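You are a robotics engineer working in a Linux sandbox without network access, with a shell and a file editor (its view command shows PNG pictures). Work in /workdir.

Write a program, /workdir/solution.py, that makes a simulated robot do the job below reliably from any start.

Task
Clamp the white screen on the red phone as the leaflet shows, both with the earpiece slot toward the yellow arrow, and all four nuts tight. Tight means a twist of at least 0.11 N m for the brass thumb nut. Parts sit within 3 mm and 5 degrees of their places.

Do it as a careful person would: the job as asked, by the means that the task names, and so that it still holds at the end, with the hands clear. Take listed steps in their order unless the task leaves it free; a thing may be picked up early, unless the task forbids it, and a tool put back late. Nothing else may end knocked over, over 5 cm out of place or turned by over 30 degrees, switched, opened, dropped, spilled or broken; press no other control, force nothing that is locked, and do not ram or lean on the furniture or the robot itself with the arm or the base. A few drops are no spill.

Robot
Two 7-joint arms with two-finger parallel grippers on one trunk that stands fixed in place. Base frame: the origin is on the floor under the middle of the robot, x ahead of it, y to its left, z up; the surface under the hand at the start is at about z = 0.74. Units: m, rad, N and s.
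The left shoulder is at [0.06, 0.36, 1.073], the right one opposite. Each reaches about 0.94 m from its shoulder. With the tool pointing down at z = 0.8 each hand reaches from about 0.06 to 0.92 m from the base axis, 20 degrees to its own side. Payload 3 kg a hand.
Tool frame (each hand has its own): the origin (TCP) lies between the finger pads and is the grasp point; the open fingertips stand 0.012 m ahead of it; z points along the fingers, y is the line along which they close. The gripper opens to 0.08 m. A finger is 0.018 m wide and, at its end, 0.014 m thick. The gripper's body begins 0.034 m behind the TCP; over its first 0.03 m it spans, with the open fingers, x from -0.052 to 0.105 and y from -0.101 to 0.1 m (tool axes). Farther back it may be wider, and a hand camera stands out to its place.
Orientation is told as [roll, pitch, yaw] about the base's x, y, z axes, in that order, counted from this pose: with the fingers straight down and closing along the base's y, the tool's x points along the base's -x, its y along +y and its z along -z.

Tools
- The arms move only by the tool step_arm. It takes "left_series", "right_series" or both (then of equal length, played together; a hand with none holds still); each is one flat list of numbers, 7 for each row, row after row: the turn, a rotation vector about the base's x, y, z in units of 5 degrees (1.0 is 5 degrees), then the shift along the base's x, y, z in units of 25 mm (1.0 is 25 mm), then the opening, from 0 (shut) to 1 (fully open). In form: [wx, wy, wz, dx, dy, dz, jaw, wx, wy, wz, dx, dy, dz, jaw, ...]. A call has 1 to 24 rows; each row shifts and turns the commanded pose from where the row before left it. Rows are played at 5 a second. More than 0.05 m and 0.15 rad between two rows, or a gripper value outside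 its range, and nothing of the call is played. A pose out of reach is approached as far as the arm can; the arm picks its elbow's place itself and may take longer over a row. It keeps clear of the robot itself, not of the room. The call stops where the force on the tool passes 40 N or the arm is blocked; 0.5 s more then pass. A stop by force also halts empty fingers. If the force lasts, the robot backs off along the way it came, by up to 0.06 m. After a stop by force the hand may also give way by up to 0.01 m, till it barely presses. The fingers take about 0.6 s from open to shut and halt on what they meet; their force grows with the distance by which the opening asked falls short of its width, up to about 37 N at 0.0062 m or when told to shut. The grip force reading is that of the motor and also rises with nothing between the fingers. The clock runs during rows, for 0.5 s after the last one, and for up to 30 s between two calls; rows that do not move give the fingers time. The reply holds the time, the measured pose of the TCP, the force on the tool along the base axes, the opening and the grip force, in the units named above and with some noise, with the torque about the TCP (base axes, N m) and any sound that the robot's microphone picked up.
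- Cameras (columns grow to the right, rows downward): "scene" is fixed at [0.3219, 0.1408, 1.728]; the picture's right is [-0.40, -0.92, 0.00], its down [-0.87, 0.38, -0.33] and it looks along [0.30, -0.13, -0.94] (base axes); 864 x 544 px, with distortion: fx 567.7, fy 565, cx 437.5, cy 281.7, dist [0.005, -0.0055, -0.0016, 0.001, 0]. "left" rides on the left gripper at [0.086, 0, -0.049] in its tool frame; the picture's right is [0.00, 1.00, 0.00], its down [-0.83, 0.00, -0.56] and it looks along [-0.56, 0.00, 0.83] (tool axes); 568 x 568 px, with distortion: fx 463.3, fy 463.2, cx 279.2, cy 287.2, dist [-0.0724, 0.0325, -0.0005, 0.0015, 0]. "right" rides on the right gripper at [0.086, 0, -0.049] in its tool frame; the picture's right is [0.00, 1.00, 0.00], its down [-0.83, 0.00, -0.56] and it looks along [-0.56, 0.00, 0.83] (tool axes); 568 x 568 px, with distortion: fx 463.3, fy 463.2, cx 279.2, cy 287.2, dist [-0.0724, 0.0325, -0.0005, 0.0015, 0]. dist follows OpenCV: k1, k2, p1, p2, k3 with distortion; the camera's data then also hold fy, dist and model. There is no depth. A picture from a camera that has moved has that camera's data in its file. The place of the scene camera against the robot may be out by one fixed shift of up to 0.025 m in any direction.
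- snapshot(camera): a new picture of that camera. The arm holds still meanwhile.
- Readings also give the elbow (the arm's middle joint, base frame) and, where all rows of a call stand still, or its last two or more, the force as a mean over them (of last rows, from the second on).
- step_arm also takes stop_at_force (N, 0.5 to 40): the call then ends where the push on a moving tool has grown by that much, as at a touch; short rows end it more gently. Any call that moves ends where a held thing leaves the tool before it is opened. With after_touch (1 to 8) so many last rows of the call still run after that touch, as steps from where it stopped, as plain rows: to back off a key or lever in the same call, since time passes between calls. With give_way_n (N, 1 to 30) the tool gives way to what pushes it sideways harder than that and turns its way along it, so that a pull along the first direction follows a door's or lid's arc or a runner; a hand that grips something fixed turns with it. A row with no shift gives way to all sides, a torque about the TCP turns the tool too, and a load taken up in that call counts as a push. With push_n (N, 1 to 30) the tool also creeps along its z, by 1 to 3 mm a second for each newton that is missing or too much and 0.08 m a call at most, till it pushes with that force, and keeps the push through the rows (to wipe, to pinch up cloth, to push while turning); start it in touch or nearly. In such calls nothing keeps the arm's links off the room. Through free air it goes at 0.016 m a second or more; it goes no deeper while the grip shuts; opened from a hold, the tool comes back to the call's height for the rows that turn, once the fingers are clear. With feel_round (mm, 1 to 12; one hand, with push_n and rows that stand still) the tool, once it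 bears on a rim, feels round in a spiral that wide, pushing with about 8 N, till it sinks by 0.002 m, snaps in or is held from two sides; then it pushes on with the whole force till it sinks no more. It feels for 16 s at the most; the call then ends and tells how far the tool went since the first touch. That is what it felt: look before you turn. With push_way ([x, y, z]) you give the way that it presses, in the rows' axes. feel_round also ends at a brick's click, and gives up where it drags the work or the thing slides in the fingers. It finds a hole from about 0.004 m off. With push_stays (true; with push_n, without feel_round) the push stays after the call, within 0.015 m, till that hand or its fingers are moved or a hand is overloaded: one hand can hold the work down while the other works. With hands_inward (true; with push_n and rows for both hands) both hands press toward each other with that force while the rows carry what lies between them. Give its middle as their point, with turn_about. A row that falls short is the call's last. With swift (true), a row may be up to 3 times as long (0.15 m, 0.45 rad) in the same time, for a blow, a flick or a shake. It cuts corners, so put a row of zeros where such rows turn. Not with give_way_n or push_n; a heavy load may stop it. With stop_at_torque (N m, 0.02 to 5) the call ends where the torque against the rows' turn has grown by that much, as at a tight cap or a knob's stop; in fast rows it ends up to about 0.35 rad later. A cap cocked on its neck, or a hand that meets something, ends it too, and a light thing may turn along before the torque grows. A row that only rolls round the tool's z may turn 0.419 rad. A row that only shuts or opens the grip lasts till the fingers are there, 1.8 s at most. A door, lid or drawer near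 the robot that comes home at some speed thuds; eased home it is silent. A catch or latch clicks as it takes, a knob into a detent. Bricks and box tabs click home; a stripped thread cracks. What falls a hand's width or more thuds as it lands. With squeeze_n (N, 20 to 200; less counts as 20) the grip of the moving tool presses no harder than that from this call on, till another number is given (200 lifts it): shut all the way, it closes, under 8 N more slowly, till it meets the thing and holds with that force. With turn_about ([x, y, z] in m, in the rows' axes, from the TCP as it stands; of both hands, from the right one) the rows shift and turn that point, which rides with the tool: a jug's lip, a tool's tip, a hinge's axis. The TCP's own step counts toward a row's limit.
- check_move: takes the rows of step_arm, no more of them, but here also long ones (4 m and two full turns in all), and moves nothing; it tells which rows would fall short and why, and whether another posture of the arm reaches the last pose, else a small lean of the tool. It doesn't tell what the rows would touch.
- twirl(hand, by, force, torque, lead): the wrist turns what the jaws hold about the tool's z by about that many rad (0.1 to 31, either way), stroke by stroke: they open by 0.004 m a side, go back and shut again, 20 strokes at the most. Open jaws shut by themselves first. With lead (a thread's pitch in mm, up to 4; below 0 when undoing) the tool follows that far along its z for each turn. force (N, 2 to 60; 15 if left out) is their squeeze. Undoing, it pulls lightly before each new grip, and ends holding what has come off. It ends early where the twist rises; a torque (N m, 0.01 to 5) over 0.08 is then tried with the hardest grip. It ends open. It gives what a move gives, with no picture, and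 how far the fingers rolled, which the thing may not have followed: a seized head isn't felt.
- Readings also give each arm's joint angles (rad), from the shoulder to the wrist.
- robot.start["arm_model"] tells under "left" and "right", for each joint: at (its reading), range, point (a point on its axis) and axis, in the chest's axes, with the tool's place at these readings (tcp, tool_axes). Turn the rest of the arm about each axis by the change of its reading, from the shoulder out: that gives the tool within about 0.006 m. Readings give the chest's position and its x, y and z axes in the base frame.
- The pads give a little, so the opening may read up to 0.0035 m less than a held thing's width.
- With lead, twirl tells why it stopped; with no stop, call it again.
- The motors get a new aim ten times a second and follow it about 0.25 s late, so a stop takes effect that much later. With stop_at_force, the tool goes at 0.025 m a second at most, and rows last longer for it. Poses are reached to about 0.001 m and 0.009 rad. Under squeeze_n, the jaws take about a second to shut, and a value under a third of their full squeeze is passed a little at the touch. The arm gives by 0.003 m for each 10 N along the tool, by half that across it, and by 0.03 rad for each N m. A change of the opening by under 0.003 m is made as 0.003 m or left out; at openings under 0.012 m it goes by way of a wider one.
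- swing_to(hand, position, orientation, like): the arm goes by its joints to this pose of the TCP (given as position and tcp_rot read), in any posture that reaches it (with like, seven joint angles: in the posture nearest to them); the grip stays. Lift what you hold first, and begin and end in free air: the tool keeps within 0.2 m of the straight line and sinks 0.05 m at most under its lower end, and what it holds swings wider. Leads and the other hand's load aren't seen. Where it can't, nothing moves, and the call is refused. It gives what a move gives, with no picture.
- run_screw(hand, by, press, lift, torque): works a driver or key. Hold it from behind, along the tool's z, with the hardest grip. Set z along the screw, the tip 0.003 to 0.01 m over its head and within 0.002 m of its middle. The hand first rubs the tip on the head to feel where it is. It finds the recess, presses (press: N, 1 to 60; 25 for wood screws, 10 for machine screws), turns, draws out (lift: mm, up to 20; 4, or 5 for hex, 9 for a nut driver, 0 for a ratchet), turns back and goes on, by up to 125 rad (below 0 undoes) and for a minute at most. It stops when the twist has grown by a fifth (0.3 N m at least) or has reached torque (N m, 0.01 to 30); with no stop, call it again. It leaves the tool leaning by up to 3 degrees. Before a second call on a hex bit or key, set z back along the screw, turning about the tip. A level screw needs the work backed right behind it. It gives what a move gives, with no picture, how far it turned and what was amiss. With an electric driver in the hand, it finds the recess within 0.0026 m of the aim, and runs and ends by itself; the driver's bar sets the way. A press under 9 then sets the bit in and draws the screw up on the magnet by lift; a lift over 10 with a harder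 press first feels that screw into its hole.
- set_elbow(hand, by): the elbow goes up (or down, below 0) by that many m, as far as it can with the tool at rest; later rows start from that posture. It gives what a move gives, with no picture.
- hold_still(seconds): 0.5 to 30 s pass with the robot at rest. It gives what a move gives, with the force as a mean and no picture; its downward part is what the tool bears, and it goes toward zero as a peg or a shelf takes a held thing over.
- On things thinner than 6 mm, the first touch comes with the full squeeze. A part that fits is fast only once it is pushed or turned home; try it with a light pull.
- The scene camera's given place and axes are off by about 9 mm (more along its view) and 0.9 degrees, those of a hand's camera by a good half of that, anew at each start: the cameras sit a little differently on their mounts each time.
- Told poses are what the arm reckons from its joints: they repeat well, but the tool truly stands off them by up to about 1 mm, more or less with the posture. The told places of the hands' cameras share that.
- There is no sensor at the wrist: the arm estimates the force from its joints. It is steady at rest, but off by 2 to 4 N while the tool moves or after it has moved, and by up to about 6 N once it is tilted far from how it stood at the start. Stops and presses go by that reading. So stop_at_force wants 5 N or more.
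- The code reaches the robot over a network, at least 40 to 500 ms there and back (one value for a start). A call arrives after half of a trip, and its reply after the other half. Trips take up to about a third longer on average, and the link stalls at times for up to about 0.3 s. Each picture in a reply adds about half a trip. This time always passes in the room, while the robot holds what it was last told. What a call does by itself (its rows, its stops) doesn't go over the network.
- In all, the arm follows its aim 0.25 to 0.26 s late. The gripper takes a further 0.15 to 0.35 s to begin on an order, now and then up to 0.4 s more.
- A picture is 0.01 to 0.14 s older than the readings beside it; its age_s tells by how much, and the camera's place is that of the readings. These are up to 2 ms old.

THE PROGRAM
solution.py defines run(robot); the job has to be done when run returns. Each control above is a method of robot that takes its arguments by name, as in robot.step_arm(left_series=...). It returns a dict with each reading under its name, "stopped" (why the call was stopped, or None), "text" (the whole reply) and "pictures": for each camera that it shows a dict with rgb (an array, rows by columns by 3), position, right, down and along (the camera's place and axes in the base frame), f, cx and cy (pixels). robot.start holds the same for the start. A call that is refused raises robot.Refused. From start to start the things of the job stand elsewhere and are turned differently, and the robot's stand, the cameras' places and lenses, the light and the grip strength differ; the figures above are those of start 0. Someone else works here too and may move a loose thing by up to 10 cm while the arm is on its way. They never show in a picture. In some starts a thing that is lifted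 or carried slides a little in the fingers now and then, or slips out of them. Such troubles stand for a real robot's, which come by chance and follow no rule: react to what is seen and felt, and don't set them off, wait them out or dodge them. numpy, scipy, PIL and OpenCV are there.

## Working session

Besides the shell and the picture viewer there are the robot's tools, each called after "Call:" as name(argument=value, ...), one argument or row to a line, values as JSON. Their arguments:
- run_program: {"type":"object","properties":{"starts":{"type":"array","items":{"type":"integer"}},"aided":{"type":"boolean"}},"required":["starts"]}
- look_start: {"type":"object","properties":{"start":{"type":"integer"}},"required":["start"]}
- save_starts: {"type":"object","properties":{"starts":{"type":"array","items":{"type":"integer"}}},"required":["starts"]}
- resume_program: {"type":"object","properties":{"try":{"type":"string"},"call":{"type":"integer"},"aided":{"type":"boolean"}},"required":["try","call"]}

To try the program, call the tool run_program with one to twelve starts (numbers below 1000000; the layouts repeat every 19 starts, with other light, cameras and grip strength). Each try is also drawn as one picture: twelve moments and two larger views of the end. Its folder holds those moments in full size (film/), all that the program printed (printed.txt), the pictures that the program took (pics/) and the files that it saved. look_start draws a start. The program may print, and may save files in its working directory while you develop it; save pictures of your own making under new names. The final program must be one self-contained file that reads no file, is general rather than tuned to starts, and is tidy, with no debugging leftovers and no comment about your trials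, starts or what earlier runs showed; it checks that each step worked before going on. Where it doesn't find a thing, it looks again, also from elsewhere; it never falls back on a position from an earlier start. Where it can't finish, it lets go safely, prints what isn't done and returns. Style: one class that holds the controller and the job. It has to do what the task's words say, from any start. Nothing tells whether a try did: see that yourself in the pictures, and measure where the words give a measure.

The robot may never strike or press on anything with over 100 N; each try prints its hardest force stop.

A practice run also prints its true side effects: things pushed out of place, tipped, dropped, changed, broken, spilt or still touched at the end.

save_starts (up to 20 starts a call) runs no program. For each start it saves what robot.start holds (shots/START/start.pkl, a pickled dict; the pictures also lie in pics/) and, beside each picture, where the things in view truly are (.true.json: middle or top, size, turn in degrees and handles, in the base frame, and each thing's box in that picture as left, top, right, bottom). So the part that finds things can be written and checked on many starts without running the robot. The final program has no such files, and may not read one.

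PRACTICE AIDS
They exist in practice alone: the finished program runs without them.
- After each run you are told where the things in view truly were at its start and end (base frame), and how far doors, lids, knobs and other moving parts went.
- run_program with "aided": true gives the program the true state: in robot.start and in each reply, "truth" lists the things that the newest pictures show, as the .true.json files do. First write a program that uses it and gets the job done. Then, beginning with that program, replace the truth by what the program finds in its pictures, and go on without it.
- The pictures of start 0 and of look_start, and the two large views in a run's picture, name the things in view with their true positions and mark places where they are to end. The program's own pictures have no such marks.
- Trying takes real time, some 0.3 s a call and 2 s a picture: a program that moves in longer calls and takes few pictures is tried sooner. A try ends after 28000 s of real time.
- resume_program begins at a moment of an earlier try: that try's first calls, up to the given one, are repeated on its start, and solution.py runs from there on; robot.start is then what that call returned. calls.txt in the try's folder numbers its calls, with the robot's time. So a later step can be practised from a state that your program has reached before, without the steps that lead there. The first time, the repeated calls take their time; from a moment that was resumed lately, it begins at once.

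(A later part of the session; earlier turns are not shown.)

View /workdir/dev/m1.png

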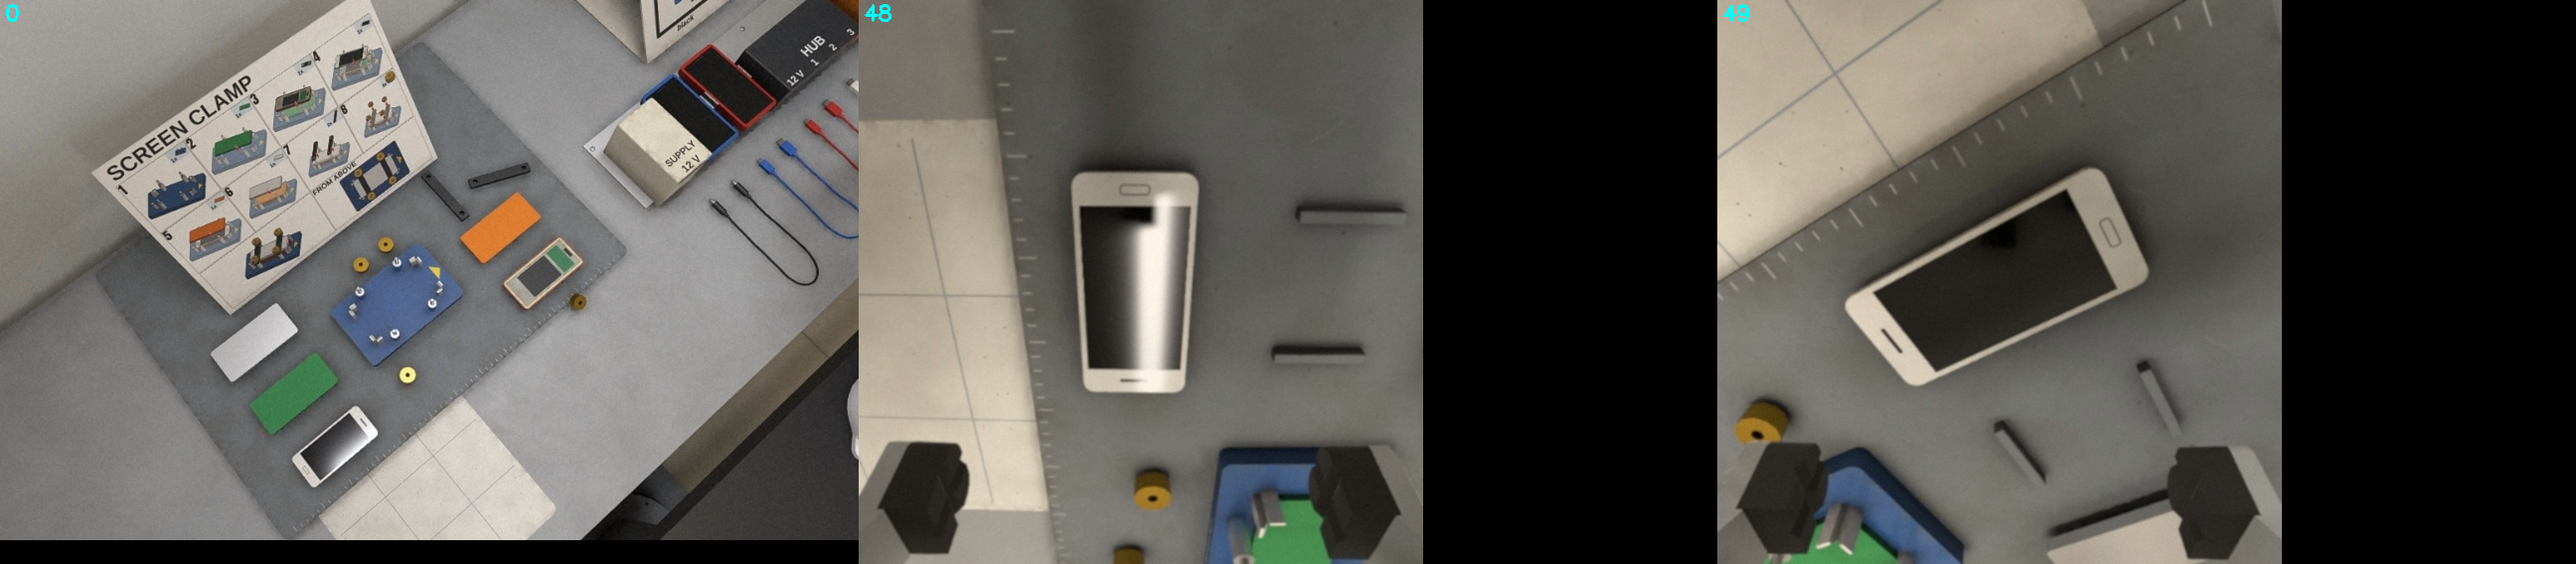

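```bash
cd /workdir/runs; f(){ awk '/======== bar 0/{p=1} /======== nut 0/{p=0} p' 015_start$1/trace.txt | grep -v "set_gap\|fit check_hold\|carry_out RAISED\|recover \|check_hold ->\|pick RAISED" | cut -c1-200 | head -$2; }; echo == 5; f 5 80; echo == 11; f 11 50; echo == 18; f 18 50
```

```text
== 5
  630.0  install ======== bar 0
  648.9    locate -> bar [310.1, 60.6, 4.9] yaw-97.5  sup 0.69 pics [70, 71] TRUE [310, 62, 4] yaw-98.0 tilt0
  648.9    carry_out bar right cost 0.16 take [310.1, 60.6, 16.0] yaw-97.5  gap 0.030 skew 0.00 goal [-36.0, 0.0, 47.5] yaw-90.0  seat 0
  660.6        fit pick bar moved [-0.2 -0.1 -0.1] [-0.  -0.1 -0.2] sup 0.64 pic 72
  664.9        lower -> -0.4 right tool [310.0, 61.0, 15.6] yaw-97.3  gap 0.0296 F[1.4, 0.3, 2.9] 
  670.4      pick -> right tool [310.1, 60.2, 26.9] yaw-97.7  gap 0.0148 F[0.3, -0.4, 1.0]  hold [0.3, 0.0, 11.4] yaw-0.0 
  686.2      lower -> -0.3 right tool [-36.2, -0.6, 59.2] yaw-90.0  gap 0.0148 F[0.1, -0.5, 1.7] 
  686.2      let_go [-36.2, 0.7, 47.2] yaw-90.0 
  690.8      fit seated bar moved [ 0.4  0.3 -1.3] [-0. -0.  0.] sup 0.65 pic 74
  690.8    seated -> True bar
   >>> done: fitting the bar no. 1
  690.8  install ======== bar 1
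  699.7    locate -> bar [282.0, 179.2, 4.2] yaw-168.8 z[-0.01, 0.02, 1.0] sup 0.75 pics [75, 76] TRUE [282, 180, 4] yaw-169.0 tilt0
  699.7    carry_out bar right cost 6.63 take [275.4, 169.2, 20.8] yaw-33.4 z[-0.27, 0.18, -0.95] gap 0.078 skew 0.78 goal [175.0, 70.0, 4.5] yaw135.0  seat None
  712.1        fit pick bar moved [ 0.   0.3 -0.4] [-0.   0.1 -0.1] sup 0.66 pic 77
  716.7        lower -> -0.9 right tool [275.4, 167.9, 19.9] yaw-33.5 z[-0.26, 0.18, -0.95] gap 0.0798 F[0.9, -0.7, 1.9] 
   >>> the fingers did not close on the bar
  734.9    locate -> bar [280.6, 167.6, 4.0] yaw-172.7  sup 0.72 pics [78, 79] TRUE [281, 168, 4] yaw-173.0 tilt0
  734.9    carry_out bar right cost 4.47 take [294.5, 147.2, 15.8] yaw-9.9 z[-0.32, 0.06, -0.95] gap 0.080 skew 0.30 goal [175.0, 70.0, 4.5] yaw135.0  seat None
  749.3        fit pick bar moved [ 0.3  0.3 -0.2] [-0.   0.1 -0.1] sup 0.67 pic 80
  753.8        lower -> -0.9 right tool [293.5, 146.2, 14.9] yaw-9.7 z[-0.32, 0.06, -0.95] gap 0.0798 F[2.8, 0.3, 4.4] 
  762.4      pick -> right tool [294.5, 146.1, 27.4] yaw-10.1 z[-0.32, 0.06, -0.95] gap 0.0151 F[1.8, -0.1, 1.8]  hold [-13.9, 0.0, 16.6] yaw180.0 z[-0.32, -0.0, -0.95]
  770.3      lower -> -0.9 right tool [186.8, 57.9, 16.4] yaw-44.7 z[-0.22, 0.23, -0.95] gap 0.0151 F[-0.3, -1.1, 6.0] 
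  770.3      let_go [174.5, 70.2, 3.6] yaw135.3 
  782.6    locate -> bar [175.9, 68.0, 4.1] yaw135.7  sup 0.69 pics [82, 83] TRUE [176, 69, 4] yaw136.0 tilt0
  782.6    carry_out bar right cost 0.11 take [175.9, 68.0, 16.0] yaw-44.3  gap 0.030 skew 0.00 goal [36.0, 0.0, 47.5] yaw90.0  seat 1
  795.6        fit pick bar moved [ 0.1 -0.  -0.2] [ 0.   0.  -0.1] sup 0.62 pic 84
  799.9        lower -> 0.2 right tool [176.5, 67.9, 16.2] yaw-44.7  gap 0.0304 F[0.7, -0.7, 2.7] 
  804.0      pick -> right tool [176.2, 68.1, 27.7] yaw-44.2  gap 0.0148 F[0.7, -1.3, 0.7]  hold [-0.0, 0.0, 11.8] yaw-179.8 
  809.0      DROPPED bar right tool [36.2, 0.3, 88.1] yaw-90.3  gap 0.0289 F[0.1, -1.9, 1.2] 
   >>> the bar slipped out
  818.6      locate -> bar [24.7, 137.1, 12.3] yaw179.0 z[0.0, 0.61, 0.79] sup 0.54 pics [85, 86] TRUE [36, 1, 46] yaw90.0 tilt0
  831.7      locate -> bar [-79.0, 156.0, 6.6] yaw180.0 z[-0.0, 0.75, 0.66] sup 0.52 pics [86, 87] TRUE [-36, 1, 46] yaw-90.0 tilt0
  849.3      locate -> bar [-78.8, 158.1, 6.3] yaw-178.7 z[0.0, 0.62, 0.79] sup 0.43 pics [87, 88] TRUE [-36, 1, 46] yaw-90.0 tilt0
  849.3    make_room bar
  849.3    make_room RAISED LookupError("the hands can't get at the bar") right tool [-57.3, 71.8, 115.0] yaw-75.0 z[-0.1, 0.37, -0.92] gap 0.0798 F[1.0, -1.1, 1.4] 
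  849.3  install RAISED LookupError("the hands can't get at the bar") right tool [-57.3, 71.8, 115.0] yaw-75.0 z[-0.1, 0.37, -0.92] gap 0.0798 F[1.0, -1.1, 1.4] 
   >>> stopped, since the hands can't get at the bar; not done: fitting the bar no. 2, fitting the nut no. 1, fitting the nut no. 2, fitting the nut no. 3, fitting the nut no. 4, tightening the nuts
== 11
  463.0  install ======== bar 0
  480.2    locate -> bar [309.0, 51.3, 4.1] yaw-93.7 z[0.03, 0.0, 1.0] sup 0.68 pics [60, 61] TRUE [309, 51, 5] yaw86.0 tilt0
  480.2    carry_out bar right cost 0.16 take [309.0, 51.3, 16.0] yaw-93.7  gap 0.030 skew 0.00 goal [-36.0, 0.0, 47.5] yaw-90.0  seat 0
  494.1        fit pick bar moved [-0.1  0.6 -0.2] [-0.  -0.2 -0.2] sup 0.57 pic 62
  497.6        lower -> -0.7 right tool [308.9, 51.5, 15.3] yaw-93.8  gap 0.03 F[0.7, 0.0, 0.9] 
  503.8      pick -> right tool [309.4, 51.3, 28.3] yaw-93.7  gap 0.0148 F[0.3, 0.9, 0.8]  hold [-0.2, 0.0, 12.0] yaw0.0 
  511.9      DROPPED bar right tool [-36.3, -0.3, 84.6] yaw-90.1  gap 0.0289 F[-0.7, -0.5, 2.3] 
   >>> the bar slipped out
  519.6      locate -> bar [7.7, 119.3, 26.7] yaw176.7 z[0.01, 0.68, 0.74] sup 0.49 pics [64, 65] TRUE [-37, -1, 47] yaw90.0 tilt0
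  546.7      locate -> bar [-7.3, 156.4, 6.0] yaw-179.5 z[-0.0, 0.9, 0.44] sup 0.53 pics [65, 66] TRUE [-37, -1, 47] yaw90.0 tilt0
  562.0      locate -> bar [-6.8, 159.5, 2.5] yaw-179.9 z[0.0, 0.82, 0.58] sup 0.45 pics [66, 67] TRUE [-37, -1, 47] yaw90.0 tilt0
  597.8    locate -> bar [219.4, 78.2, 3.5] yaw-142.6 z[0.02, -0.02, 1.0] sup 0.68 pics [68, 69] TRUE [219, 78, 5] yaw37.0 tilt0
  597.8    carry_out bar right cost 0.92 take [192.4, 57.5, 16.0] yaw37.4  gap 0.030 skew 0.00 goal [-36.0, 0.0, 47.5] yaw-90.0  seat 0
  611.6        fit pick bar moved [ 0.1  0.2 -0.1] [ 0.   0.1 -0.3] sup 0.62 pic 70
  615.1        lower -> 1.0 right tool [193.0, 57.1, 17.0] yaw37.0  gap 0.0296 F[0.2, -0.1, 2.7] 
  620.2      pick -> right tool [192.3, 56.8, 27.2] yaw37.3  gap 0.0148 F[-0.4, 0.5, 0.2]  hold [34.2, 0.0, 11.7] yaw-179.8 
  624.8      DROPPED bar right tool [-35.8, -34.8, 87.6] yaw90.3  gap 0.0289 F[-1.0, 0.0, 0.6] 
   >>> the bar slipped out
  632.9      locate -> bar [30.4, -109.2, 45.8] yaw103.4 z[0.31, -0.54, 0.78] sup 0.50 pics [71, 72] TRUE [-16, -2, 47] yaw-93.0 tilt178
  663.8      locate -> bar [-36.8, -1.1, 45.7] yaw89.7  sup 0.64 pics [72, 73] TRUE [-37, -1, 47] yaw90.0 tilt1
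  690.9      locate -> bar [-36.8, -0.9, 46.1] yaw90.0 z[-0.02, 0.0, 1.0] sup 0.65 pics [73, 74] TRUE [-37, -1, 47] yaw90.0 tilt1
   >>> done: fitting the bar no. 1
  690.9  install ======== bar 1
  690.9    make_room bar
  690.9    make_room RAISED LookupError("the hands can't get at the bar") right tool [-23.5, -22.8, 182.5] yaw-60.5 z[0.05, -0.09, -0.99] gap 0.0799 F[-0.5, -0.8, 1.7] 
  690.9  install RAISED LookupError("the hands can't get at the bar") right tool [-23.5, -22.8, 182.5] yaw-60.5 z[0.05, -0.09, -0.99] gap 0.0799 F[-0.5, -0.8, 1.7] 
   >>> stopped, since the hands can't get at the bar; not done: fitting the bar no. 2, fitting the nut no. 1, fitting the nut no. 2, fitting the nut no. 3, fitting the nut no. 4, tightening the nuts
== 18
  514.7  install ======== bar 0
  532.5    locate -> bar [298.7, 98.1, 3.7] yaw-94.3  sup 0.67 pics [57, 58] TRUE [298, 98, 4] yaw-95.0 tilt0
  532.5    carry_out bar right cost 1.21 take [295.3, 52.2, 14.8] yaw-94.3 z[0.01, 0.17, -0.99] gap 0.030 skew 0.00 goal [-36.0, 0.0, 47.5] yaw-90.0  seat 0
  544.8        fit pick bar moved [-0.1  0.4 -0.2] [-0.  -0.1 -0.1] sup 0.63 pic 59
  549.0        lower -> 0.4 right tool [295.6, 52.6, 15.2] yaw-94.0 z[0.01, 0.17, -0.99] gap 0.03 F[-0.2, -2.3, 0.4] 
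  555.6      pick -> right tool [295.6, 52.3, 26.9] yaw-94.5 z[0.01, 0.17, -0.99] gap 0.0152 F[0.4, -1.8, 0.4]  hold [-43.4, 0.0, 18.2] yaw-0.0 z[-0.17, 0.0, -0.99]
  563.6      DROPPED bar right tool [-35.9, -48.8, 81.4] yaw-89.9 z[-0.01, 0.18, -0.98] gap 0.0292 F[-0.3, -1.8, -0.6] 
   >>> the bar slipped out
  573.3      locate -> bar [-51.5, 155.4, 5.3] yaw-178.8 z[0.0, 0.4, 0.91] sup 0.48 pics [61, 62] TRUE [-36, -3, 66] yaw-89.0 tilt0
  600.6      locate -> bar [-48.7, 145.0, 9.6] yaw-179.9 z[0.0, 0.44, 0.9] sup 0.46 pics [62, 63] TRUE [-34, -3, 66] yaw-89.0 tilt0
  646.9    locate -> bar [163.7, 93.1, 4.2] yaw169.0 z[0.0, 0.07, 1.0] sup 0.66 pics [64, 65] TRUE [163, 93, 4] yaw170.0 tilt0
  646.9    carry_out bar right cost 2.98 take [204.5, 61.7, 15.8] yaw-11.0 z[-0.32, 0.06, -0.95] gap 0.076 skew 0.00 goal [-36.0, 0.0, 47.5] yaw90.0  seat 0
  659.1        fit pick bar moved [ 0.   0.3 -0.3] [-0.   0.1  0.6] sup 0.59 pic 66
  663.6        lower -> -0.9 right tool [204.5, 61.0, 14.9] yaw-10.7 z[-0.32, 0.06, -0.95] gap 0.076 F[-1.0, -2.0, -0.5] 
  669.5      pick -> right tool [204.7, 61.6, 27.1] yaw-10.2 z[-0.32, 0.06, -0.95] gap 0.0152 F[-0.9, -1.1, -1.9]  hold [-40.1, 0.0, 25.7] yaw-179.8 z[-0.32, -0.0, -0.95]
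  675.4      DROPPED bar right tool [50.1, -45.9, 87.9] yaw-89.7 z[-0.0, 0.32, -0.95] gap 0.0292 F[0.7, -4.5, -1.4] 
   >>> the bar slipped out
  684.9      locate -> bar [98.8, 138.1, 20.2] yaw176.1 z[0.0, 0.44, 0.9] sup 0.55 pics [67, 68] TRUE [82, 10, 18] yaw-93.0 tilt180
  709.1      locate -> bar [63.8, 121.7, 26.0] yaw-179.4 z[0.0, 0.61, 0.79] sup 0.57 pics [68, 69] TRUE [82, 10, 18] yaw-93.0 tilt180
  736.0      locate -> bar [55.2, 144.3, 5.7] yaw-179.0 z[-0.0, 0.65, 0.76] sup 0.39 pics [69, 70] TRUE [82, 10, 18] yaw-93.0 tilt180
  779.0      locate -> bar [56.8, 142.4, 7.1] yaw179.9 z[-0.01, 0.62, 0.79] sup 0.42 pics [70, 71] TRUE [84, 10, 18] yaw-93.0 tilt180
  779.0    make_room bar
  779.0    make_room RAISED LookupError("the hands can't get at the bar") left tool [26.8, 92.6, 98.3] yaw-120.2 z[0.2, 0.33, -0.92] gap 0.0796 F[-0.3, -0.3, 1.3] 
  779.0  install RAISED LookupError("the hands can't get at the bar") left tool [26.8, 92.6, 98.3] yaw-120.2 z[0.2, 0.33, -0.92] gap 0.0796 F[-0.3, -0.3, 1.3] 
   >>> stopped, since the hands can't get at the bar; not done: fitting the bar no. 1, fitting the bar no. 2, fitting the nut no. 1, fitting the nut no. 2, fitting the nut no. 3, fitting the nut no. 4
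```

```bash
cd /workdir/runs; for d in 01[2-5]_start*; do awk -v d=$d '/ pick -> /{t=$1; l=$0} /carry_out RAISED.*left the tool/{print d, "dt", $1-t, substr($0,index($0,"Runtime"),130)}' $d/trace.txt; done; f(){ awk '/======== bar 0/{p=1} /======== nut 0/{p=0} p' 015_start$1/trace.txt | grep -v "set_gap\|fit check_hold\|carry_out RAISED\|recover \|check_hold ->\|pick RAISED" | cut -c1-200 | head -$2; }; echo == 7; f 7 42; echo == 8; f 8 60
```

```text
014_start18 dt 2.5 RuntimeError('the left arm stopped: stopped in row 9 (left hand): the held thing left the tool; the commanded pose is now the meas
014_start8 dt 2 RuntimeError('the left arm stopped: stopped in row 6 (left hand): the held thing left the tool; the commanded pose is now the meas
015_start1 dt 0.7 RuntimeError('the nut slipped out') left tool [39.2, -39.8, 96.5] yaw-140.7  gap 0.0 F[0.0, -0.4, 1.1] the held thing left the too
015_start13 dt 48 RuntimeError('the nut slipped out') right tool [36.0, 44.4, 93.2] yaw-6.0  gap 0.0 F[0.0, -0.8, -1.6] the held thing left the tool
015_start13 dt 83.2 RuntimeError('the nut slipped out') right tool [33.5, 44.2, 92.5] yaw-24.4  gap 0.0 F[-1.3, -0.5, 1.4] the held thing left the too
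015_start13 dt 122.5 RuntimeError('the nut slipped out') right tool [34.0, 46.3, 94.2] yaw-11.3  gap 0.0 F[-1.6, 0.8, 0.6] the held thing left the tool
015_start13 dt 164.4 RuntimeError('the nut slipped out') right tool [32.6, 48.6, 92.1] yaw1.9  gap 0.0 F[-1.3, 0.5, 0.2] the held thing left the tool
015_start13 dt 200.7 RuntimeError('the nut slipped out') right tool [31.6, 48.2, 92.6] yaw-15.7  gap 0.0 F[-0.8, -1.1, -0.6] the held thing left the to
015_start13 dt 238 RuntimeError('the nut slipped out') right tool [31.9, 49.2, 95.9] yaw-6.6  gap 0.0 F[-1.5, 1.2, 0.3] the held thing left the tool
015_start16 dt 2.6 RuntimeError('the plate slipped out') left tool [-162.7, -0.3, 51.0] yaw179.9 z[0.06, -0.01, -1.0] gap 0.0047 F[-0.3, 1.5, 0.7] th
015_start18 dt 4.3 RuntimeError('the screen slipped out') left tool [-30.4, -0.8, 83.0] yaw-179.9  gap 0.0304 F[-1.3, -1.6, 0.6] the held thing left 
015_start18 dt 2.5 RuntimeError('the plate slipped out') left tool [-154.1, -50.8, 38.9] yaw-179.8 z[0.03, -0.0, -1.0] gap 0.0 F[-0.1, -0.6, 2.0] the
015_start2 dt 44.2 RuntimeError('the screen slipped out') left tool [-205.1, -110.2, 32.9] yaw0.0 z[0.17, 0.0, -0.99] gap 0.0478 F[0.7, -0.6, 0.1] th
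015_start2 dt 0.6 RuntimeError('the nut slipped out') left tool [7.9, -184.5, 29.4] yaw-83.7 z[-0.01, 0.08, -1.0] gap 0.0 F[1.3, 0.2, -1.5] the held
015_start3 dt 5.3 RuntimeError('the green pad slipped out') left tool [0.3, -0.4, 85.8] yaw-179.7  gap 0.0464 F[-1.3, -0.7, 1.0] the held thing left
015_start8 dt 2.2 RuntimeError('the bar slipped out') right tool [255.2, -23.3, 40.1] yaw-63.9  gap 0.0 F[-0.6, 0.7, -0.1] the held thing left the t
015_start8 dt 1.2 RuntimeError('the bar slipped out') right tool [123.6, 107.2, 58.3] yaw-89.9 z[0.01, 0.15, -0.99] gap 0.0 F[-1.6, -0.2, 1.1] the h
015_start8 dt 1.5 RuntimeError('the nut slipped out') left tool [-81.6, 54.1, 89.4] yaw-97.3  gap 0.0 F[0.9, -1.3, -0.9] the held thing left the too
== 7
  379.4  install ======== bar 0
  396.2    locate -> bar [175.3, 91.7, 4.3] yaw90.1  sup 0.67 pics [48, 49] TRUE [176, 91, 4] yaw-90.0 tilt0
  396.2    carry_out bar right cost 0.16 take [175.3, 91.7, 16.0] yaw-89.9  gap 0.030 skew 0.00 goal [-36.0, 0.0, 47.5] yaw90.0  seat 0
  409.1        fit pick bar moved [-0.1 -0.1 -0.1] [ 0.   0.1 -0.1] sup 0.60 pic 50
  413.0        lower -> 0.4 right tool [176.0, 91.2, 16.4] yaw-89.7  gap 0.03 F[2.0, -0.4, 1.6] 
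  420.0      pick -> right tool [175.4, 91.1, 27.8] yaw-89.7  gap 0.0146 F[1.4, -0.1, -0.3]  hold [-0.4, 0.0, 10.8] yaw179.8 
  423.3      DROPPED bar right tool [50.5, -0.4, 87.3] yaw-90.3  gap 0.0288 F[0.7, 0.5, 0.3] 
   >>> the bar slipped out
  431.9      locate -> bar [132.6, 1.0, 4.4] yaw87.3 z[-0.02, 0.01, 1.0] sup 0.68 pics [51, 52] TRUE [132, 0, 4] yaw-93.0 tilt0
  438.3      locate -> bar [132.1, 1.0, 3.4] yaw87.2 z[0.03, -0.01, 1.0] sup 0.66 pics [52, 53] TRUE [132, 0, 4] yaw-93.0 tilt0
  455.3    locate -> bar [279.7, 144.3, 4.1] yaw-168.8  sup 0.65 pics [54, 55] TRUE [280, 143, 4] yaw-169.0 tilt0
  455.3    carry_out bar right cost 0.46 take [279.7, 144.3, 16.0] yaw11.2  gap 0.030 skew 0.00 goal [-36.0, 0.0, 47.5] yaw90.0  seat 0
  465.3        fit pick bar moved [ 0.4 -0.2 -0.3] [-0.   0.2  0. ] sup 0.59 pic 56
  469.1        lower -> 0.9 right tool [279.3, 144.0, 16.9] yaw11.0  gap 0.03 F[1.6, 0.2, 2.1] 
   >>> the fingers did not close on the bar
  487.8    locate -> bar [223.0, 111.7, 4.3] yaw-166.9 z[-0.0, -0.02, 1.0] sup 0.68 pics [57, 58] TRUE [223, 112, 4] yaw-167.0 tilt0
  494.5    locate -> bar [222.9, 112.0, 4.0] yaw-166.9  sup 0.69 pics [58, 59] TRUE [223, 112, 4] yaw-167.0 tilt0
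  494.5    carry_out bar right cost 1.32 take [267.7, 122.4, 14.8] yaw13.1 z[-0.16, -0.04, -0.99] gap 0.030 skew 0.00 goal [-36.0, 0.0, 47.5] yaw90.0  seat 0
  506.7        fit pick bar moved [ 0.2 -0.  -0.2] [0.  0.2 0.2] sup 0.66 pic 60
  510.7        lower -> -0.9 right tool [267.7, 123.1, 13.9] yaw13.0 z[-0.16, -0.04, -0.99] gap 0.0302 F[0.4, 0.8, 3.0] 
  517.9      pick -> right tool [267.5, 121.8, 25.8] yaw12.9 z[-0.16, -0.04, -0.99] gap 0.0149 F[0.9, 0.7, -1.2]  hold [-43.7, 0.0, 17.7] yaw179.8 z[-0.17, 0.0, -0.99]
  523.0      DROPPED bar right tool [137.9, -74.8, 140.4] yaw-70.8 z[-0.03, 0.14, -0.99] gap 0.029 F[1.6, -0.4, -0.1] 
   >>> the bar slipped out
  532.2      locate -> bar [125.7, -26.2, 13.4] yaw113.5 z[0.01, 0.02, 1.0] sup 0.61 pics [61, 62] TRUE [126, -27, 13] yaw113.0 tilt0
  532.2    carry_out bar right cost 0.69 take [144.1, -68.4, 22.7] yaw-66.5  gap 0.030 skew 0.02 goal [-36.0, 0.0, 47.5] yaw90.0  seat 0
  553.4        fit pick bar moved [-0.1 -0.1 -0.1] [-0.  -0.  -0.3] sup 0.62 pic 63
  557.4        lower -> -0.1 right tool [144.9, -68.1, 22.6] yaw-66.4  gap 0.0307 F[1.5, 0.5, 1.1] 
  561.0      pick -> right tool [144.5, -68.8, 34.4] yaw-66.9  gap 0.0151 F[0.9, 0.0, -0.6]  hold [-45.9, 0.0, 9.3] yaw179.9 
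  572.6      lower -> 17.1 right tool [-36.1, -49.4, 75.6] yaw-90.2  gap 0.0149 F[0.1, -0.9, 2.2] TOUCH
  577.3      PLAY {'push_n': 6, 'feel_round': 3} stopped in row 3 (right hand): it sank and bears again, or is held from two sides; the commanded pose is now the measured one right tool [-36.1, -47.8,
  577.3      let_go [-35.8, 1.6, 45.3] yaw89.8 
  581.3      fit seated bar moved [-0.3 -0.8 -1.5] [ 0.   0.  -0.1] sup 0.68 pic 65
  581.3    seated -> True bar
   >>> done: fitting the bar no. 1
  581.3  install ======== bar 1
  581.3    carry_out bar right cost 1.48 take [132.1, 1.0, 16.0] yaw-92.8  gap 0.030 skew 0.00 goal [36.0, 0.0, 47.5] yaw90.0  seat 1
  588.9        fit pick bar moved [-0.5 -0.6 -0.2] [0.  0.1 0.2] sup 0.59 pic 66
  593.0        lower -> 4.2 right tool [132.3, 0.8, 20.2] yaw-92.6  gap 0.03 F[1.3, -0.6, 0.4] TOUCH
   >>> the fingers met something beside the bar
  603.8    locate -> bar [132.4, 0.7, 4.1] yaw87.6  sup 0.68 pics [67, 68] TRUE [132, 0, 4] yaw-93.0 tilt0
  603.8    carry_out bar right cost 1.46 take [132.4, 0.7, 16.0] yaw-92.4  gap 0.030 skew 0.00 goal [36.0, 0.0, 47.5] yaw90.0  seat 1
  617.9        fit pick bar moved [ 0.2 -0.2 -0.1] [-0.   0.1 -0.1] sup 0.61 pic 69
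== 8
  426.5  install ======== bar 0
  444.8    locate -> bar [259.2, 117.5, 4.8] yaw116.8  sup 0.67 pics [53, 54] TRUE [260, 117, 4] yaw117.0 tilt0
  444.8    carry_out bar right cost 0.12 take [259.2, 117.5, 16.0] yaw-63.2  gap 0.030 skew 0.00 goal [-36.0, 0.0, 47.5] yaw90.0  seat 0
  457.2        fit pick bar moved [ 0.1  0.1 -0.2] [-0.   0.  -0.1] sup 0.63 pic 55
  461.1        lower -> 0.1 right tool [259.3, 116.1, 16.1] yaw-62.8  gap 0.0316 F[-0.8, -0.5, 0.2] 
  468.1      pick -> right tool [259.6, 117.3, 27.8] yaw-63.3  gap 0.0149 F[-1.4, 2.1, -0.3]  hold [0.1, 0.0, 11.5] yaw180.0 
  470.3      DROPPED bar right tool [255.2, -23.3, 40.1] yaw-63.9  gap 0.0 F[-0.6, 0.7, -0.1] the held thing left the tool
   >>> the bar slipped out
  479.7      locate -> bar [259.3, 22.7, 4.4] yaw116.4  sup 0.71 pics [56, 57] TRUE [260, 22, 4] yaw116.0 tilt0
  489.0      locate -> bar [259.1, 22.6, 4.2] yaw116.4  sup 0.71 pics [57, 58] TRUE [260, 22, 4] yaw116.0 tilt0
  489.0    carry_out bar right cost 0.39 take [251.1, 38.7, 16.0] yaw-63.6  gap 0.030 skew 0.00 goal [-36.0, 0.0, 47.5] yaw90.0  seat 0
  504.3        fit pick bar moved [ 0.4 -0.2 -0.3] [0.  0.  0.1] sup 0.60 pic 59
  508.1        lower -> 0.1 right tool [251.3, 40.4, 16.1] yaw-63.6  gap 0.0295 F[-1.0, 0.1, 2.1] 
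   >>> the fingers did not close on the bar
  525.0    locate -> bar [304.0, 58.2, 4.4] yaw110.7 z[0.03, 0.02, 1.0] sup 0.69 pics [60, 61] TRUE [305, 58, 4] yaw111.0 tilt0
  534.2    locate -> bar [303.9, 58.2, 4.2] yaw110.7 z[0.04, 0.01, 1.0] sup 0.71 pics [61, 62] TRUE [305, 58, 4] yaw111.0 tilt0
  534.2    carry_out bar right cost 0.12 take [303.9, 58.2, 16.0] yaw-69.3  gap 0.030 skew 0.00 goal [-36.0, 0.0, 47.5] yaw90.0  seat 0
  546.3        fit pick bar moved [ 0.2 -0.2 -0.1] [0.  0.  0.1] sup 0.62 pic 63
  550.3        lower -> 0.1 right tool [304.9, 57.0, 16.1] yaw-69.3  gap 0.0298 F[-0.2, 0.9, 1.7] 
  557.3      pick -> right tool [304.0, 58.6, 27.6] yaw-68.8  gap 0.0149 F[0.4, 1.6, -2.2]  hold [0.6, 0.0, 12.0] yaw-179.6 
  571.7      lower -> -0.7 right tool [-36.1, 0.5, 61.2] yaw-89.6  gap 0.0149 F[-0.7, -0.3, 0.8] 
  571.7      let_go [-36.1, -0.2, 46.8] yaw89.9 
  575.7      fit seated bar moved [-0.   0.6 -1.1] [0.  0.  0.5] sup 0.67 pic 65
  575.7    seated -> True bar
   >>> done: fitting the bar no. 1
  575.7  install ======== bar 1
  584.1    locate -> bar [89.9, 101.1, 3.9] yaw-156.4  sup 0.72 pics [66, 67] TRUE [91, 100, 4] yaw24.0 tilt0
  584.1    carry_out bar right cost 6.84 take [121.0, 114.7, 14.8] yaw-102.5 z[0.04, 0.17, -0.99] gap 0.066 skew 0.94 goal [175.0, 50.0, 4.5] yaw0.0  seat None
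  598.6        fit pick bar moved [-0.3  0.3 -0.2] [-0.  -0.   0.1] sup 0.66 pic 68
  603.0        lower -> -1.1 right tool [121.0, 114.4, 13.7] yaw-102.6 z[0.04, 0.17, -0.99] gap 0.0655 F[0.7, 1.2, 1.0] TOUCH
  610.8      pick -> right tool [123.2, 118.3, 28.4] yaw-103.4 z[0.04, 0.17, -0.98] gap 0.0256 F[8.4, -0.5, 1.4]  hold [35.5, 0.0, 3.9] yaw0.4 z[-0.17, 0.0, -0.99]
   >>> the bar slipped out
  621.7      locate -> bar [91.0, 86.4, 3.7] yaw-155.0  sup 0.71 pics [69, 70] TRUE [92, 85, 4] yaw25.0 tilt0
  634.4      locate -> bar [91.2, 86.1, 4.2] yaw-155.3 z[0.01, -0.02, 1.0] sup 0.65 pics [70, 71] TRUE [92, 85, 4] yaw25.0 tilt0
  634.4    carry_out bar right cost 6.09 take [133.0, 105.4, 14.8] yaw-110.6 z[0.06, 0.16, -0.99] gap 0.054 skew 0.78 goal [175.0, 50.0, 4.5] yaw0.0  seat None
  658.5        fit pick bar moved [ 0.1 -0.2 -0.2] [-0.  -0.1  0.3] sup 0.65 pic 72
  662.6        lower -> -1.1 right tool [132.8, 104.9, 13.7] yaw-110.2 z[0.06, 0.16, -0.99] gap 0.0541 F[-1.4, 0.2, 2.7] 
   >>> the fingers did not close on the bar
  680.1    locate -> bar [81.1, 77.3, 4.0] yaw-165.1 z[0.01, -0.04, 1.0] sup 0.72 pics [73, 74] TRUE [82, 76, 4] yaw15.0 tilt0
  680.1    carry_out bar right cost 8.43 take [125.6, 89.2, 16.0] yaw-102.1  gap 0.080 skew 1.10 goal [175.0, 50.0, 4.5] yaw0.0  seat None
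  694.0        fit pick bar moved [-0.1  0.1 -0.2] [-0.  -0.   0.1] sup 0.65 pic 75
  697.9        lower -> -0.2 right tool [126.2, 88.0, 15.8] yaw-102.0  gap 0.0796 F[-0.2, 0.4, 1.2] 
   >>> the fingers did not close on the bar
  715.7    locate -> bar [72.4, 68.6, 4.1] yaw-174.8  sup 0.69 pics [76, 77] TRUE [73, 68, 4] yaw5.0 tilt0
  715.7    carry_out bar right cost 3.82 take [115.7, 61.1, 15.8] yaw-12.0 z[-0.32, 0.07, -0.95] gap 0.060 skew 0.30 goal [175.0, 50.0, 4.5] yaw180.0  seat None
  733.3        fit pick bar moved [ 0.2  0.1 -0.3] [0.  0.1 0. ] sup 0.70 pic 78
  737.3        lower -> -0.9 right tool [115.7, 60.4, 14.9] yaw-12.0 z[-0.31, 0.07, -0.95] gap 0.0601 F[0.2, 1.8, 3.5] 
  744.8      pick -> right tool [115.3, 61.0, 27.4] yaw-12.0 z[-0.31, 0.07, -0.95] gap 0.0151 F[1.6, -0.2, 0.1]  hold [-39.5, 0.0, 25.4] yaw-179.9 z[-0.32, 0.0, -0.95]
  750.5      lower -> 0.1 right tool [222.5, 50.0, 14.7] yaw-0.1 z[-0.31, 0.0, -0.95] gap 0.0151 F[0.3, -0.7, 2.6] 
  750.5      let_go [175.4, 50.1, 4.7] yaw179.8 
  762.5    locate -> bar [178.4, 51.0, 4.0] yaw179.8 z[-0.0, -0.04, 1.0] sup 0.70 pics [80, 81] TRUE [180, 50, 4] yaw0.0 tilt0
  762.5    carry_out bar right cost 0.46 take [160.4, 51.1, 16.0] yaw-0.2  gap 0.030 skew 0.00 goal [36.0, 0.0, 47.5] yaw90.0  seat 1
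  772.5        fit pick bar moved [-0.1  0.4 -0.2] [-0.   0.1  0.1] sup 0.63 pic 82
  776.3        lower -> -0.3 right tool [161.2, 50.7, 15.7] yaw-0.4  gap 0.0295 F[0.3, 0.3, 1.2] 
  779.9      pick -> right tool [160.5, 50.9, 27.8] yaw0.1  gap 0.0149 F[0.3, 0.4, -1.4]  hold [17.9, -0.0, 11.5] yaw-179.8 
  783.7      DROPPED bar right tool [108.6, 18.8, 63.9] yaw-89.9  gap 0.0288 F[-0.7, 0.7, -0.4] 
   >>> the bar slipped out
  792.7      locate -> bar [109.3, 2.1, 4.9] yaw92.2 z[0.02, 0.01, 1.0] sup 0.64 pics [83, 84] TRUE [110, 1, 4] yaw-88.0 tilt0
  792.7    make_room bar
  792.7      slide [-0.04   -0.0016  0.    ]
```

```bash
cd /workdir/runs; f(){ awk '/======== nut 0/{p=1} p' 015_start$1/trace.txt | grep "DROPPED\|locate\|>>>\|carry_out nut\|slide \|make_room\|====" | cut -c1-190 | head -$2; }; for s in 2 16 8; do echo == $s; f $s 45; done
```

```text
== 2
  951.2  install ======== nut 0
  960.7    locate -> nut [8.2, -183.3, 4.3] yaw-123.1 z[0.08, -0.66, 0.75] sup 0.65 pics [95, 96] TRUE [9, -184, 3] yaw80.0 tilt41
  960.7    carry_out nut left cost -0.12 take [8.2, -183.3, 13.0] yaw-83.4 z[-0.01, 0.08, -1.0] gap 0.038 skew 0.00 goal [25.0, -110.0, 7.5] yaw150.0  seat None
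  978.4      DROPPED nut left tool [7.9, -184.5, 29.4] yaw-83.7 z[-0.01, 0.08, -1.0] gap 0.0 F[1.3, 0.2, -1.5] the held thing left the tool
   >>> the nut slipped out
  987.5      locate -> nut [7.2, -178.2, 2.2] yaw90.3 z[-0.03, -0.14, 0.99] sup 0.67 pics [98, 99] TRUE [8, -179, 1] yaw74.0 tilt8
  987.5    carry_out nut left cost 0.18 take [7.2, -178.2, 11.9] yaw-88.3 z[-0.0, 0.08, -1.0] gap 0.038 skew 0.04 goal [-36.0, -42.0, 57.5] yaw-120.0  seat 0
 1009.8      DROPPED nut left tool [-36.2, -40.8, 88.8] yaw-105.1 z[-0.02, -0.05, -1.0] gap 0.0358 F[0.3, -1.7, -0.3] 
   >>> the nut slipped out
 1018.6      locate -> nut [-38.4, -71.3, 8.5] yaw-90.1 z[-0.02, 0.02, -1.0] sup 0.62 pics [101, 102] TRUE [-38, -72, 6] yaw120.0 tilt180
 1028.9    locate -> nut [-36.9, -113.0, 7.8] yaw90.8  sup 0.68 pics [103, 104] TRUE [-36, -114, 6] yaw-108.0 tilt0
 1028.9    carry_out nut left cost -0.25 take [-36.9, -113.0, 16.5] yaw-131.0  gap 0.038 skew 0.00 goal [-36.0, -42.0, 57.5] yaw-60.0  seat 0
   >>> done: fitting the nut no. 1
 1061.4  install ======== nut 1
 1083.0    locate -> nut [286.4, 120.7, 8.0] yaw89.2  sup 0.65 pics [107, 108] TRUE [286, 121, 7] yaw-140.0 tilt0
 1083.0    carry_out nut right cost -0.31 take [286.4, 120.7, 16.5] yaw-34.9  gap 0.038 skew 0.00 goal [36.0, 42.0, 57.5] yaw-60.0  seat 1
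   >>> done: fitting the nut no. 2
 1121.9  install ======== nut 2
 1139.9    locate -> nut [-43.3, 104.2, 7.1] yaw90.2  sup 0.68 pics [111, 112] TRUE [-42, 103, 6] yaw6.0 tilt0
 1139.9    carry_out nut left cost 1.15 take [-66.1, 106.7, 16.5] yaw-96.0  gap 0.080 skew 0.00 goal [36.0, -42.0, 57.5] yaw-30.0  seat 2
 1156.0      DROPPED nut left tool [7.9, -42.5, 88.4] yaw-97.1  gap 0.0358 F[0.2, -1.0, 0.9] 
   >>> the nut slipped out
 1164.9      locate -> nut [6.4, -43.3, 22.2] yaw-28.8 z[-0.07, -0.26, 0.96] sup 0.52 pics [114, 115] TRUE [7, -46, 20] yaw-34.0 tilt180
 1164.9    make_room nut
 1164.9    make_room RAISED LookupError("the hands can't get at the nut") left tool [20.2, -42.1, 131.0] yaw179.8 z[-0.29, -0.0, -0.96] gap 0.0797 F[0.2, -0.3, 0.4] 
   >>> GAVE UP the hands can't get at the nut
    self.make_room(part)
  File "solution.py", line 1455, in make_room
== 16
  546.3  install ======== nut 0
  558.0    locate -> nut [41.3, -158.1, 7.4] yaw90.1  sup 0.68 pics [69, 70] TRUE [41, -159, 7] yaw-31.0 tilt0
  558.0    carry_out nut right cost -0.24 take [41.3, -158.1, 16.5] yaw-41.0  gap 0.038 skew 0.00 goal [-36.0, -42.0, 57.5] yaw90.0  seat 0
  575.9      DROPPED nut right tool [-36.1, -42.7, 82.1] yaw-74.9  gap 0.0367 F[1.5, 0.5, 1.8] 
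   >>> the nut slipped out
  583.1      locate -> nut [-6.8, -64.9, 10.9] yaw-164.9 z[-0.01, 1.0, -0.0] sup 0.59 pics [73, 74] TRUE [-7, -66, 11] yaw-90.0 tilt90
  587.6      locate -> nut [-6.7, -65.0, 10.7] yaw164.0 z[-0.02, 1.0, 0.0] sup 0.61 pics [74, 75] TRUE [-7, -66, 11] yaw-90.0 tilt90
  598.0    locate -> nut [-84.6, -114.9, 7.1] yaw89.0  sup 0.67 pics [76, 77] TRUE [-84, -115, 7] yaw90.0 tilt0
  598.0    carry_out nut right cost -0.21 take [-84.6, -114.9, 16.5] yaw14.7  gap 0.038 skew 0.00 goal [-36.0, -42.0, 57.5] yaw-150.0  seat 0
  616.1      DROPPED nut right tool [-35.8, -40.9, 82.1] yaw82.8  gap 0.0355 F[0.7, -0.4, 1.3] 
   >>> the nut slipped out
  628.2      locate -> nut [-15.0, -18.4, 53.0] yaw28.7 z[0.16, 0.99, 0.01] sup 0.64 pics [80, 81] TRUE [-14, -19, 53] yaw-103.0 tilt89
  644.5      locate -> nut [-14.6, -18.1, 52.5] yaw111.7 z[0.16, 0.99, 0.01] sup 0.67 pics [81, 82] TRUE [-14, -19, 53] yaw-103.0 tilt89
  644.5    make_room nut
  644.5      slide [ 0.1186 -0.0186  0.    ]
  668.8      slide -> left tool [3.5, 102.8, 88.7] yaw-98.9  gap 0.0044 F[-0.5, 1.5, -1.5] 
  679.1    locate -> nut [25.0, -109.2, 8.1] yaw-149.4 z[-0.03, -0.04, 1.0] sup 0.60 pics [83, 84] TRUE [24, -110, 7] yaw0.0 tilt0
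  679.1    carry_out nut left cost 0.12 take [25.0, -109.2, 16.5] yaw-57.1  gap 0.038 skew 0.00 goal [-36.0, -42.0, 57.5] yaw180.0  seat 0
  696.7      DROPPED nut left tool [-27.9, -92.6, 59.7] yaw-97.9  gap 0.0365 F[-0.6, 2.1, 0.0] 
   >>> the nut slipped out
  704.5      locate -> nut [-9.0, -93.4, 12.0] yaw-113.6 z[0.92, 0.39, -0.01] sup 0.53 pics [86, 87] TRUE [-9, -93, 11] yaw21.0 tilt90
  713.4    locate -> nut [-8.1, 41.5, 20.7] yaw90.1 z[0.11, 0.1, 0.99] sup 0.63 pics [88, 89] TRUE [-8, 42, 21] yaw-26.0 tilt180
  718.1    locate -> nut [-7.9, 40.4, 21.4] yaw41.3 z[0.1, 0.23, 0.97] sup 0.62 pics [89, 90] TRUE [-8, 42, 21] yaw-26.0 tilt180
  718.1    make_room nut
  718.1    make_room RAISED LookupError("the hands can't get at the nut") left tool [-19.7, -5.4, 202.6] yaw-104.9 z[-0.03, -0.09, -1.0] gap 0.08 F[-0.3, 1.3, -0.6] 
   >>> GAVE UP the hands can't get at the nut
   >>> done: fitting the nut no. 1
  718.1  install ======== nut 1
  729.0    locate -> nut [4.9, -84.1, 12.5] yaw-164.4 z[0.97, 0.26, -0.04] sup 0.49 pics [91, 92] TRUE [5, -84, 11] yaw13.0 tilt90
  729.0    make_room nut
  729.0    make_room RAISED LookupError("the hands can't get at the nut") left tool [-31.2, -101.8, 120.6] yaw-164.9 z[-0.1, -0.03, -0.99] gap 0.08 F[-0.7, 1.9, -0.9] 
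   >>> GAVE UP the hands can't get at the nut
   >>> done: fitting the nut no. 2
  729.0  install ======== nut 2
  729.0    make_room nut
  729.0      slide [-0.0346  0.02    0.    ]
  748.1      slide -> left tool [-13.1, -125.2, 89.0] yaw-75.1 z[0.02, -0.08, -1.0] gap 0.0036 F[-1.1, 2.1, -1.5] 
  761.4    locate -> nut [-24.8, -100.6, 6.9] yaw89.8 z[-0.02, -0.02, 1.0] sup 0.65 pics [93, 94] TRUE [-24, -102, 7] yaw10.0 tilt0
  761.4    carry_out nut right cost 0.58 take [-13.7, -105.1, 16.5] yaw-111.8  gap 0.062 skew 0.00 goal [36.0, -42.0, 57.5] yaw-120.0  seat 2
   >>> done: fitting the nut no. 3
  801.5  install ======== nut 3
  801.5    make_room nut
  801.5    make_room RAISED LookupError("the hands can't get at the nut") right tool [35.9, -43.5, 89.9] yaw-149.3  gap 0.0342 F[-0.1, 0.3, 0.1] 
   >>> GAVE UP the hands can't get at the nut
    self.make_room(part)
== 8
  885.0  install ======== nut 0
  895.0    locate -> nut [15.8, -201.2, 1.8] yaw88.3 z[0.0, 0.02, 1.0] sup 0.66 pics [90, 91] TRUE [16, -202, 1] yaw-115.0 tilt0
  895.0    carry_out nut right cost -0.25 take [15.8, -201.2, 10.5] yaw-51.8  gap 0.038 skew 0.00 goal [-36.0, -42.0, 57.5] yaw60.0  seat 0
  913.8      DROPPED nut right tool [-35.9, -42.4, 88.9] yaw-75.1  gap 0.0355 F[-0.3, 1.2, 0.7] 
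   >>> the nut slipped out
  922.5      locate -> nut [-60.7, -100.9, 7.6] yaw89.5  sup 0.68 pics [93, 94] TRUE [-61, -102, 7] yaw104.0 tilt0
  928.7      locate -> nut [-60.7, -100.9, 7.7] yaw177.6  sup 0.69 pics [94, 95] TRUE [-61, -102, 7] yaw104.0 tilt0
  939.8    locate -> nut [194.0, 96.0, 7.0] yaw88.3  sup 0.69 pics [96, 97] TRUE [195, 95, 7] yaw-160.0 tilt0
  939.8    carry_out nut right cost -0.30 take [194.0, 96.0, 16.5] yaw-51.4  gap 0.038 skew 0.00 goal [-36.0, -42.0, 57.5] yaw-120.0  seat 0
  955.7      DROPPED nut right tool [23.9, -41.4, 88.9] yaw-75.1  gap 0.0355 F[-0.4, 1.2, 0.6] 
   >>> the nut slipped out
  965.1      locate -> nut [74.3, -141.5, 10.6] yaw-50.4 z[0.73, -0.68, 0.09] sup 0.55 pics [99, 100] TRUE [74, -142, 11] yaw-45.0 tilt90
  969.2      locate -> nut [74.3, -140.9, 11.8] yaw-69.5 z[0.72, -0.7, 0.02] sup 0.62 pics [100, 101] TRUE [74, -142, 11] yaw-45.0 tilt90
  969.2    carry_out nut right cost 0.45 take [-72.6, -102.3, 16.5] yaw-83.3  gap 0.062 skew 0.00 goal [-36.0, -42.0, 57.5] yaw-150.0  seat 0
   >>> done: fitting the nut no. 1
 1013.3  install ======== nut 1
 1029.2    locate -> nut [-302.8, 10.6, 8.3] yaw89.2  sup 0.67 pics [104, 105] TRUE [-304, 11, 7] yaw72.0 tilt0
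 1029.2    carry_out nut left cost -0.15 take [-302.8, 10.6, 16.5] yaw-133.2  gap 0.038 skew 0.00 goal [36.0, 42.0, 57.5] yaw-30.0  seat 1
 1049.9      DROPPED nut left tool [36.2, 42.7, 82.9] yaw-105.1  gap 0.0355 F[0.2, -1.8, -0.3] 
   >>> the nut slipped out
 1062.5      locate -> nut [-53.2, 98.7, 16.1] yaw90.6 z[-0.1, -0.03, 0.99] sup 0.54 pics [108, 109] TRUE [-57, 99, 7] yaw-113.0 tilt0
 1074.0      locate -> nut [35.7, 41.4, 64.4] yaw90.1  sup 0.72 pics [109, 110] TRUE [35, 42, 64] yaw98.0 tilt0
 1083.2      locate -> nut [35.7, 41.4, 64.4] yaw89.6 z[0.02, 0.02, 1.0] sup 0.72 pics [110, 111] TRUE [35, 42, 64] yaw98.0 tilt0
 1083.2    carry_out nut left cost -0.02 take [35.7, 41.4, 73.4] yaw-160.7  gap 0.038 skew 0.01 goal [36.0, 42.0, 57.5] yaw90.0  seat 1
   >>> done: fitting the nut no. 2
 1124.7  install ======== nut 2
 1133.9    locate -> nut [-56.2, 98.8, 7.7] yaw90.8 z[0.02, 0.02, 1.0] sup 0.67 pics [114, 115] TRUE [-57, 99, 7] yaw-113.0 tilt0
 1133.9    carry_out nut left cost 0.90 take [-68.2, 99.7, 16.5] yaw-94.0  gap 0.062 skew 0.00 goal [36.0, -42.0, 57.5] yaw30.0  seat 2
   >>> the nut slipped out
 1160.5      locate -> nut [-56.8, 113.4, 10.8] yaw120.9 z[0.59, 0.81, 0.01] sup 0.67 pics [117, 118] TRUE [-58, 113, 11] yaw-126.0 tilt90
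 1163.4      locate -> nut [-56.8, 113.3, 10.7] yaw172.9 z[0.58, 0.82, -0.0] sup 0.68 pics [118, 119] TRUE [-58, 113, 11] yaw-126.0 tilt90
 1163.4    carry_out nut left cost 2.39 take [74.3, -140.9, 19.6] yaw-44.1 z[-0.18, 0.17, -0.97] gap 0.038 skew 0.00 goal [50.0, -110.0, 10.1] yaw90.0 z[0.0, 0.52, 0.85] seat None
 1185.0      DROPPED nut left tool [65.1, -131.7, 40.1] yaw-128.1 z[-0.11, 0.36, -0.92] gap 0.0355 F[-0.1, -1.7, 0.7] 
   >>> the nut slipped out
 1194.7      locate -> nut [63.5, -129.4, 10.6] yaw97.5 z[-0.42, -0.91, -0.01] sup 0.64 pics [121, 122] TRUE [63, -130, 11] yaw-115.0 tilt90
 1194.7    carry_out nut left cost 2.19 take [63.5, -129.4, 18.5] yaw-115.0 z[0.1, 0.22, -0.97] gap 0.038 skew 0.00 goal [50.0, -110.0, 10.1] yaw90.0 z[0.0, 0.52, 0.85] seat None
 1231.2    locate -> nut [51.0, -116.6, 7.9] yaw89.4  sup 0.68 pics [125, 126] TRUE [50, -117, 7] yaw68.0 tilt0
 1231.2    carry_out nut left cost -0.14 take [51.0, -116.6, 16.5] yaw-85.1  gap 0.038 skew 0.00 goal [36.0, -42.0, 57.5] yaw120.0  seat 2
   >>> done: fitting the nut no. 3
 1279.0  install ======== nut 3
 1279.0    make_room nut
 1279.0    make_room RAISED LookupError("the hands can't get at the nut") left tool [35.2, -43.2, 89.7] yaw99.0  gap 0.0349 F[2.1, -1.8, 1.2] 
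   >>> GAVE UP the hands can't get at the nut
   >>> done: fitting the nut no. 4
   >>> done: tightening the nuts
```

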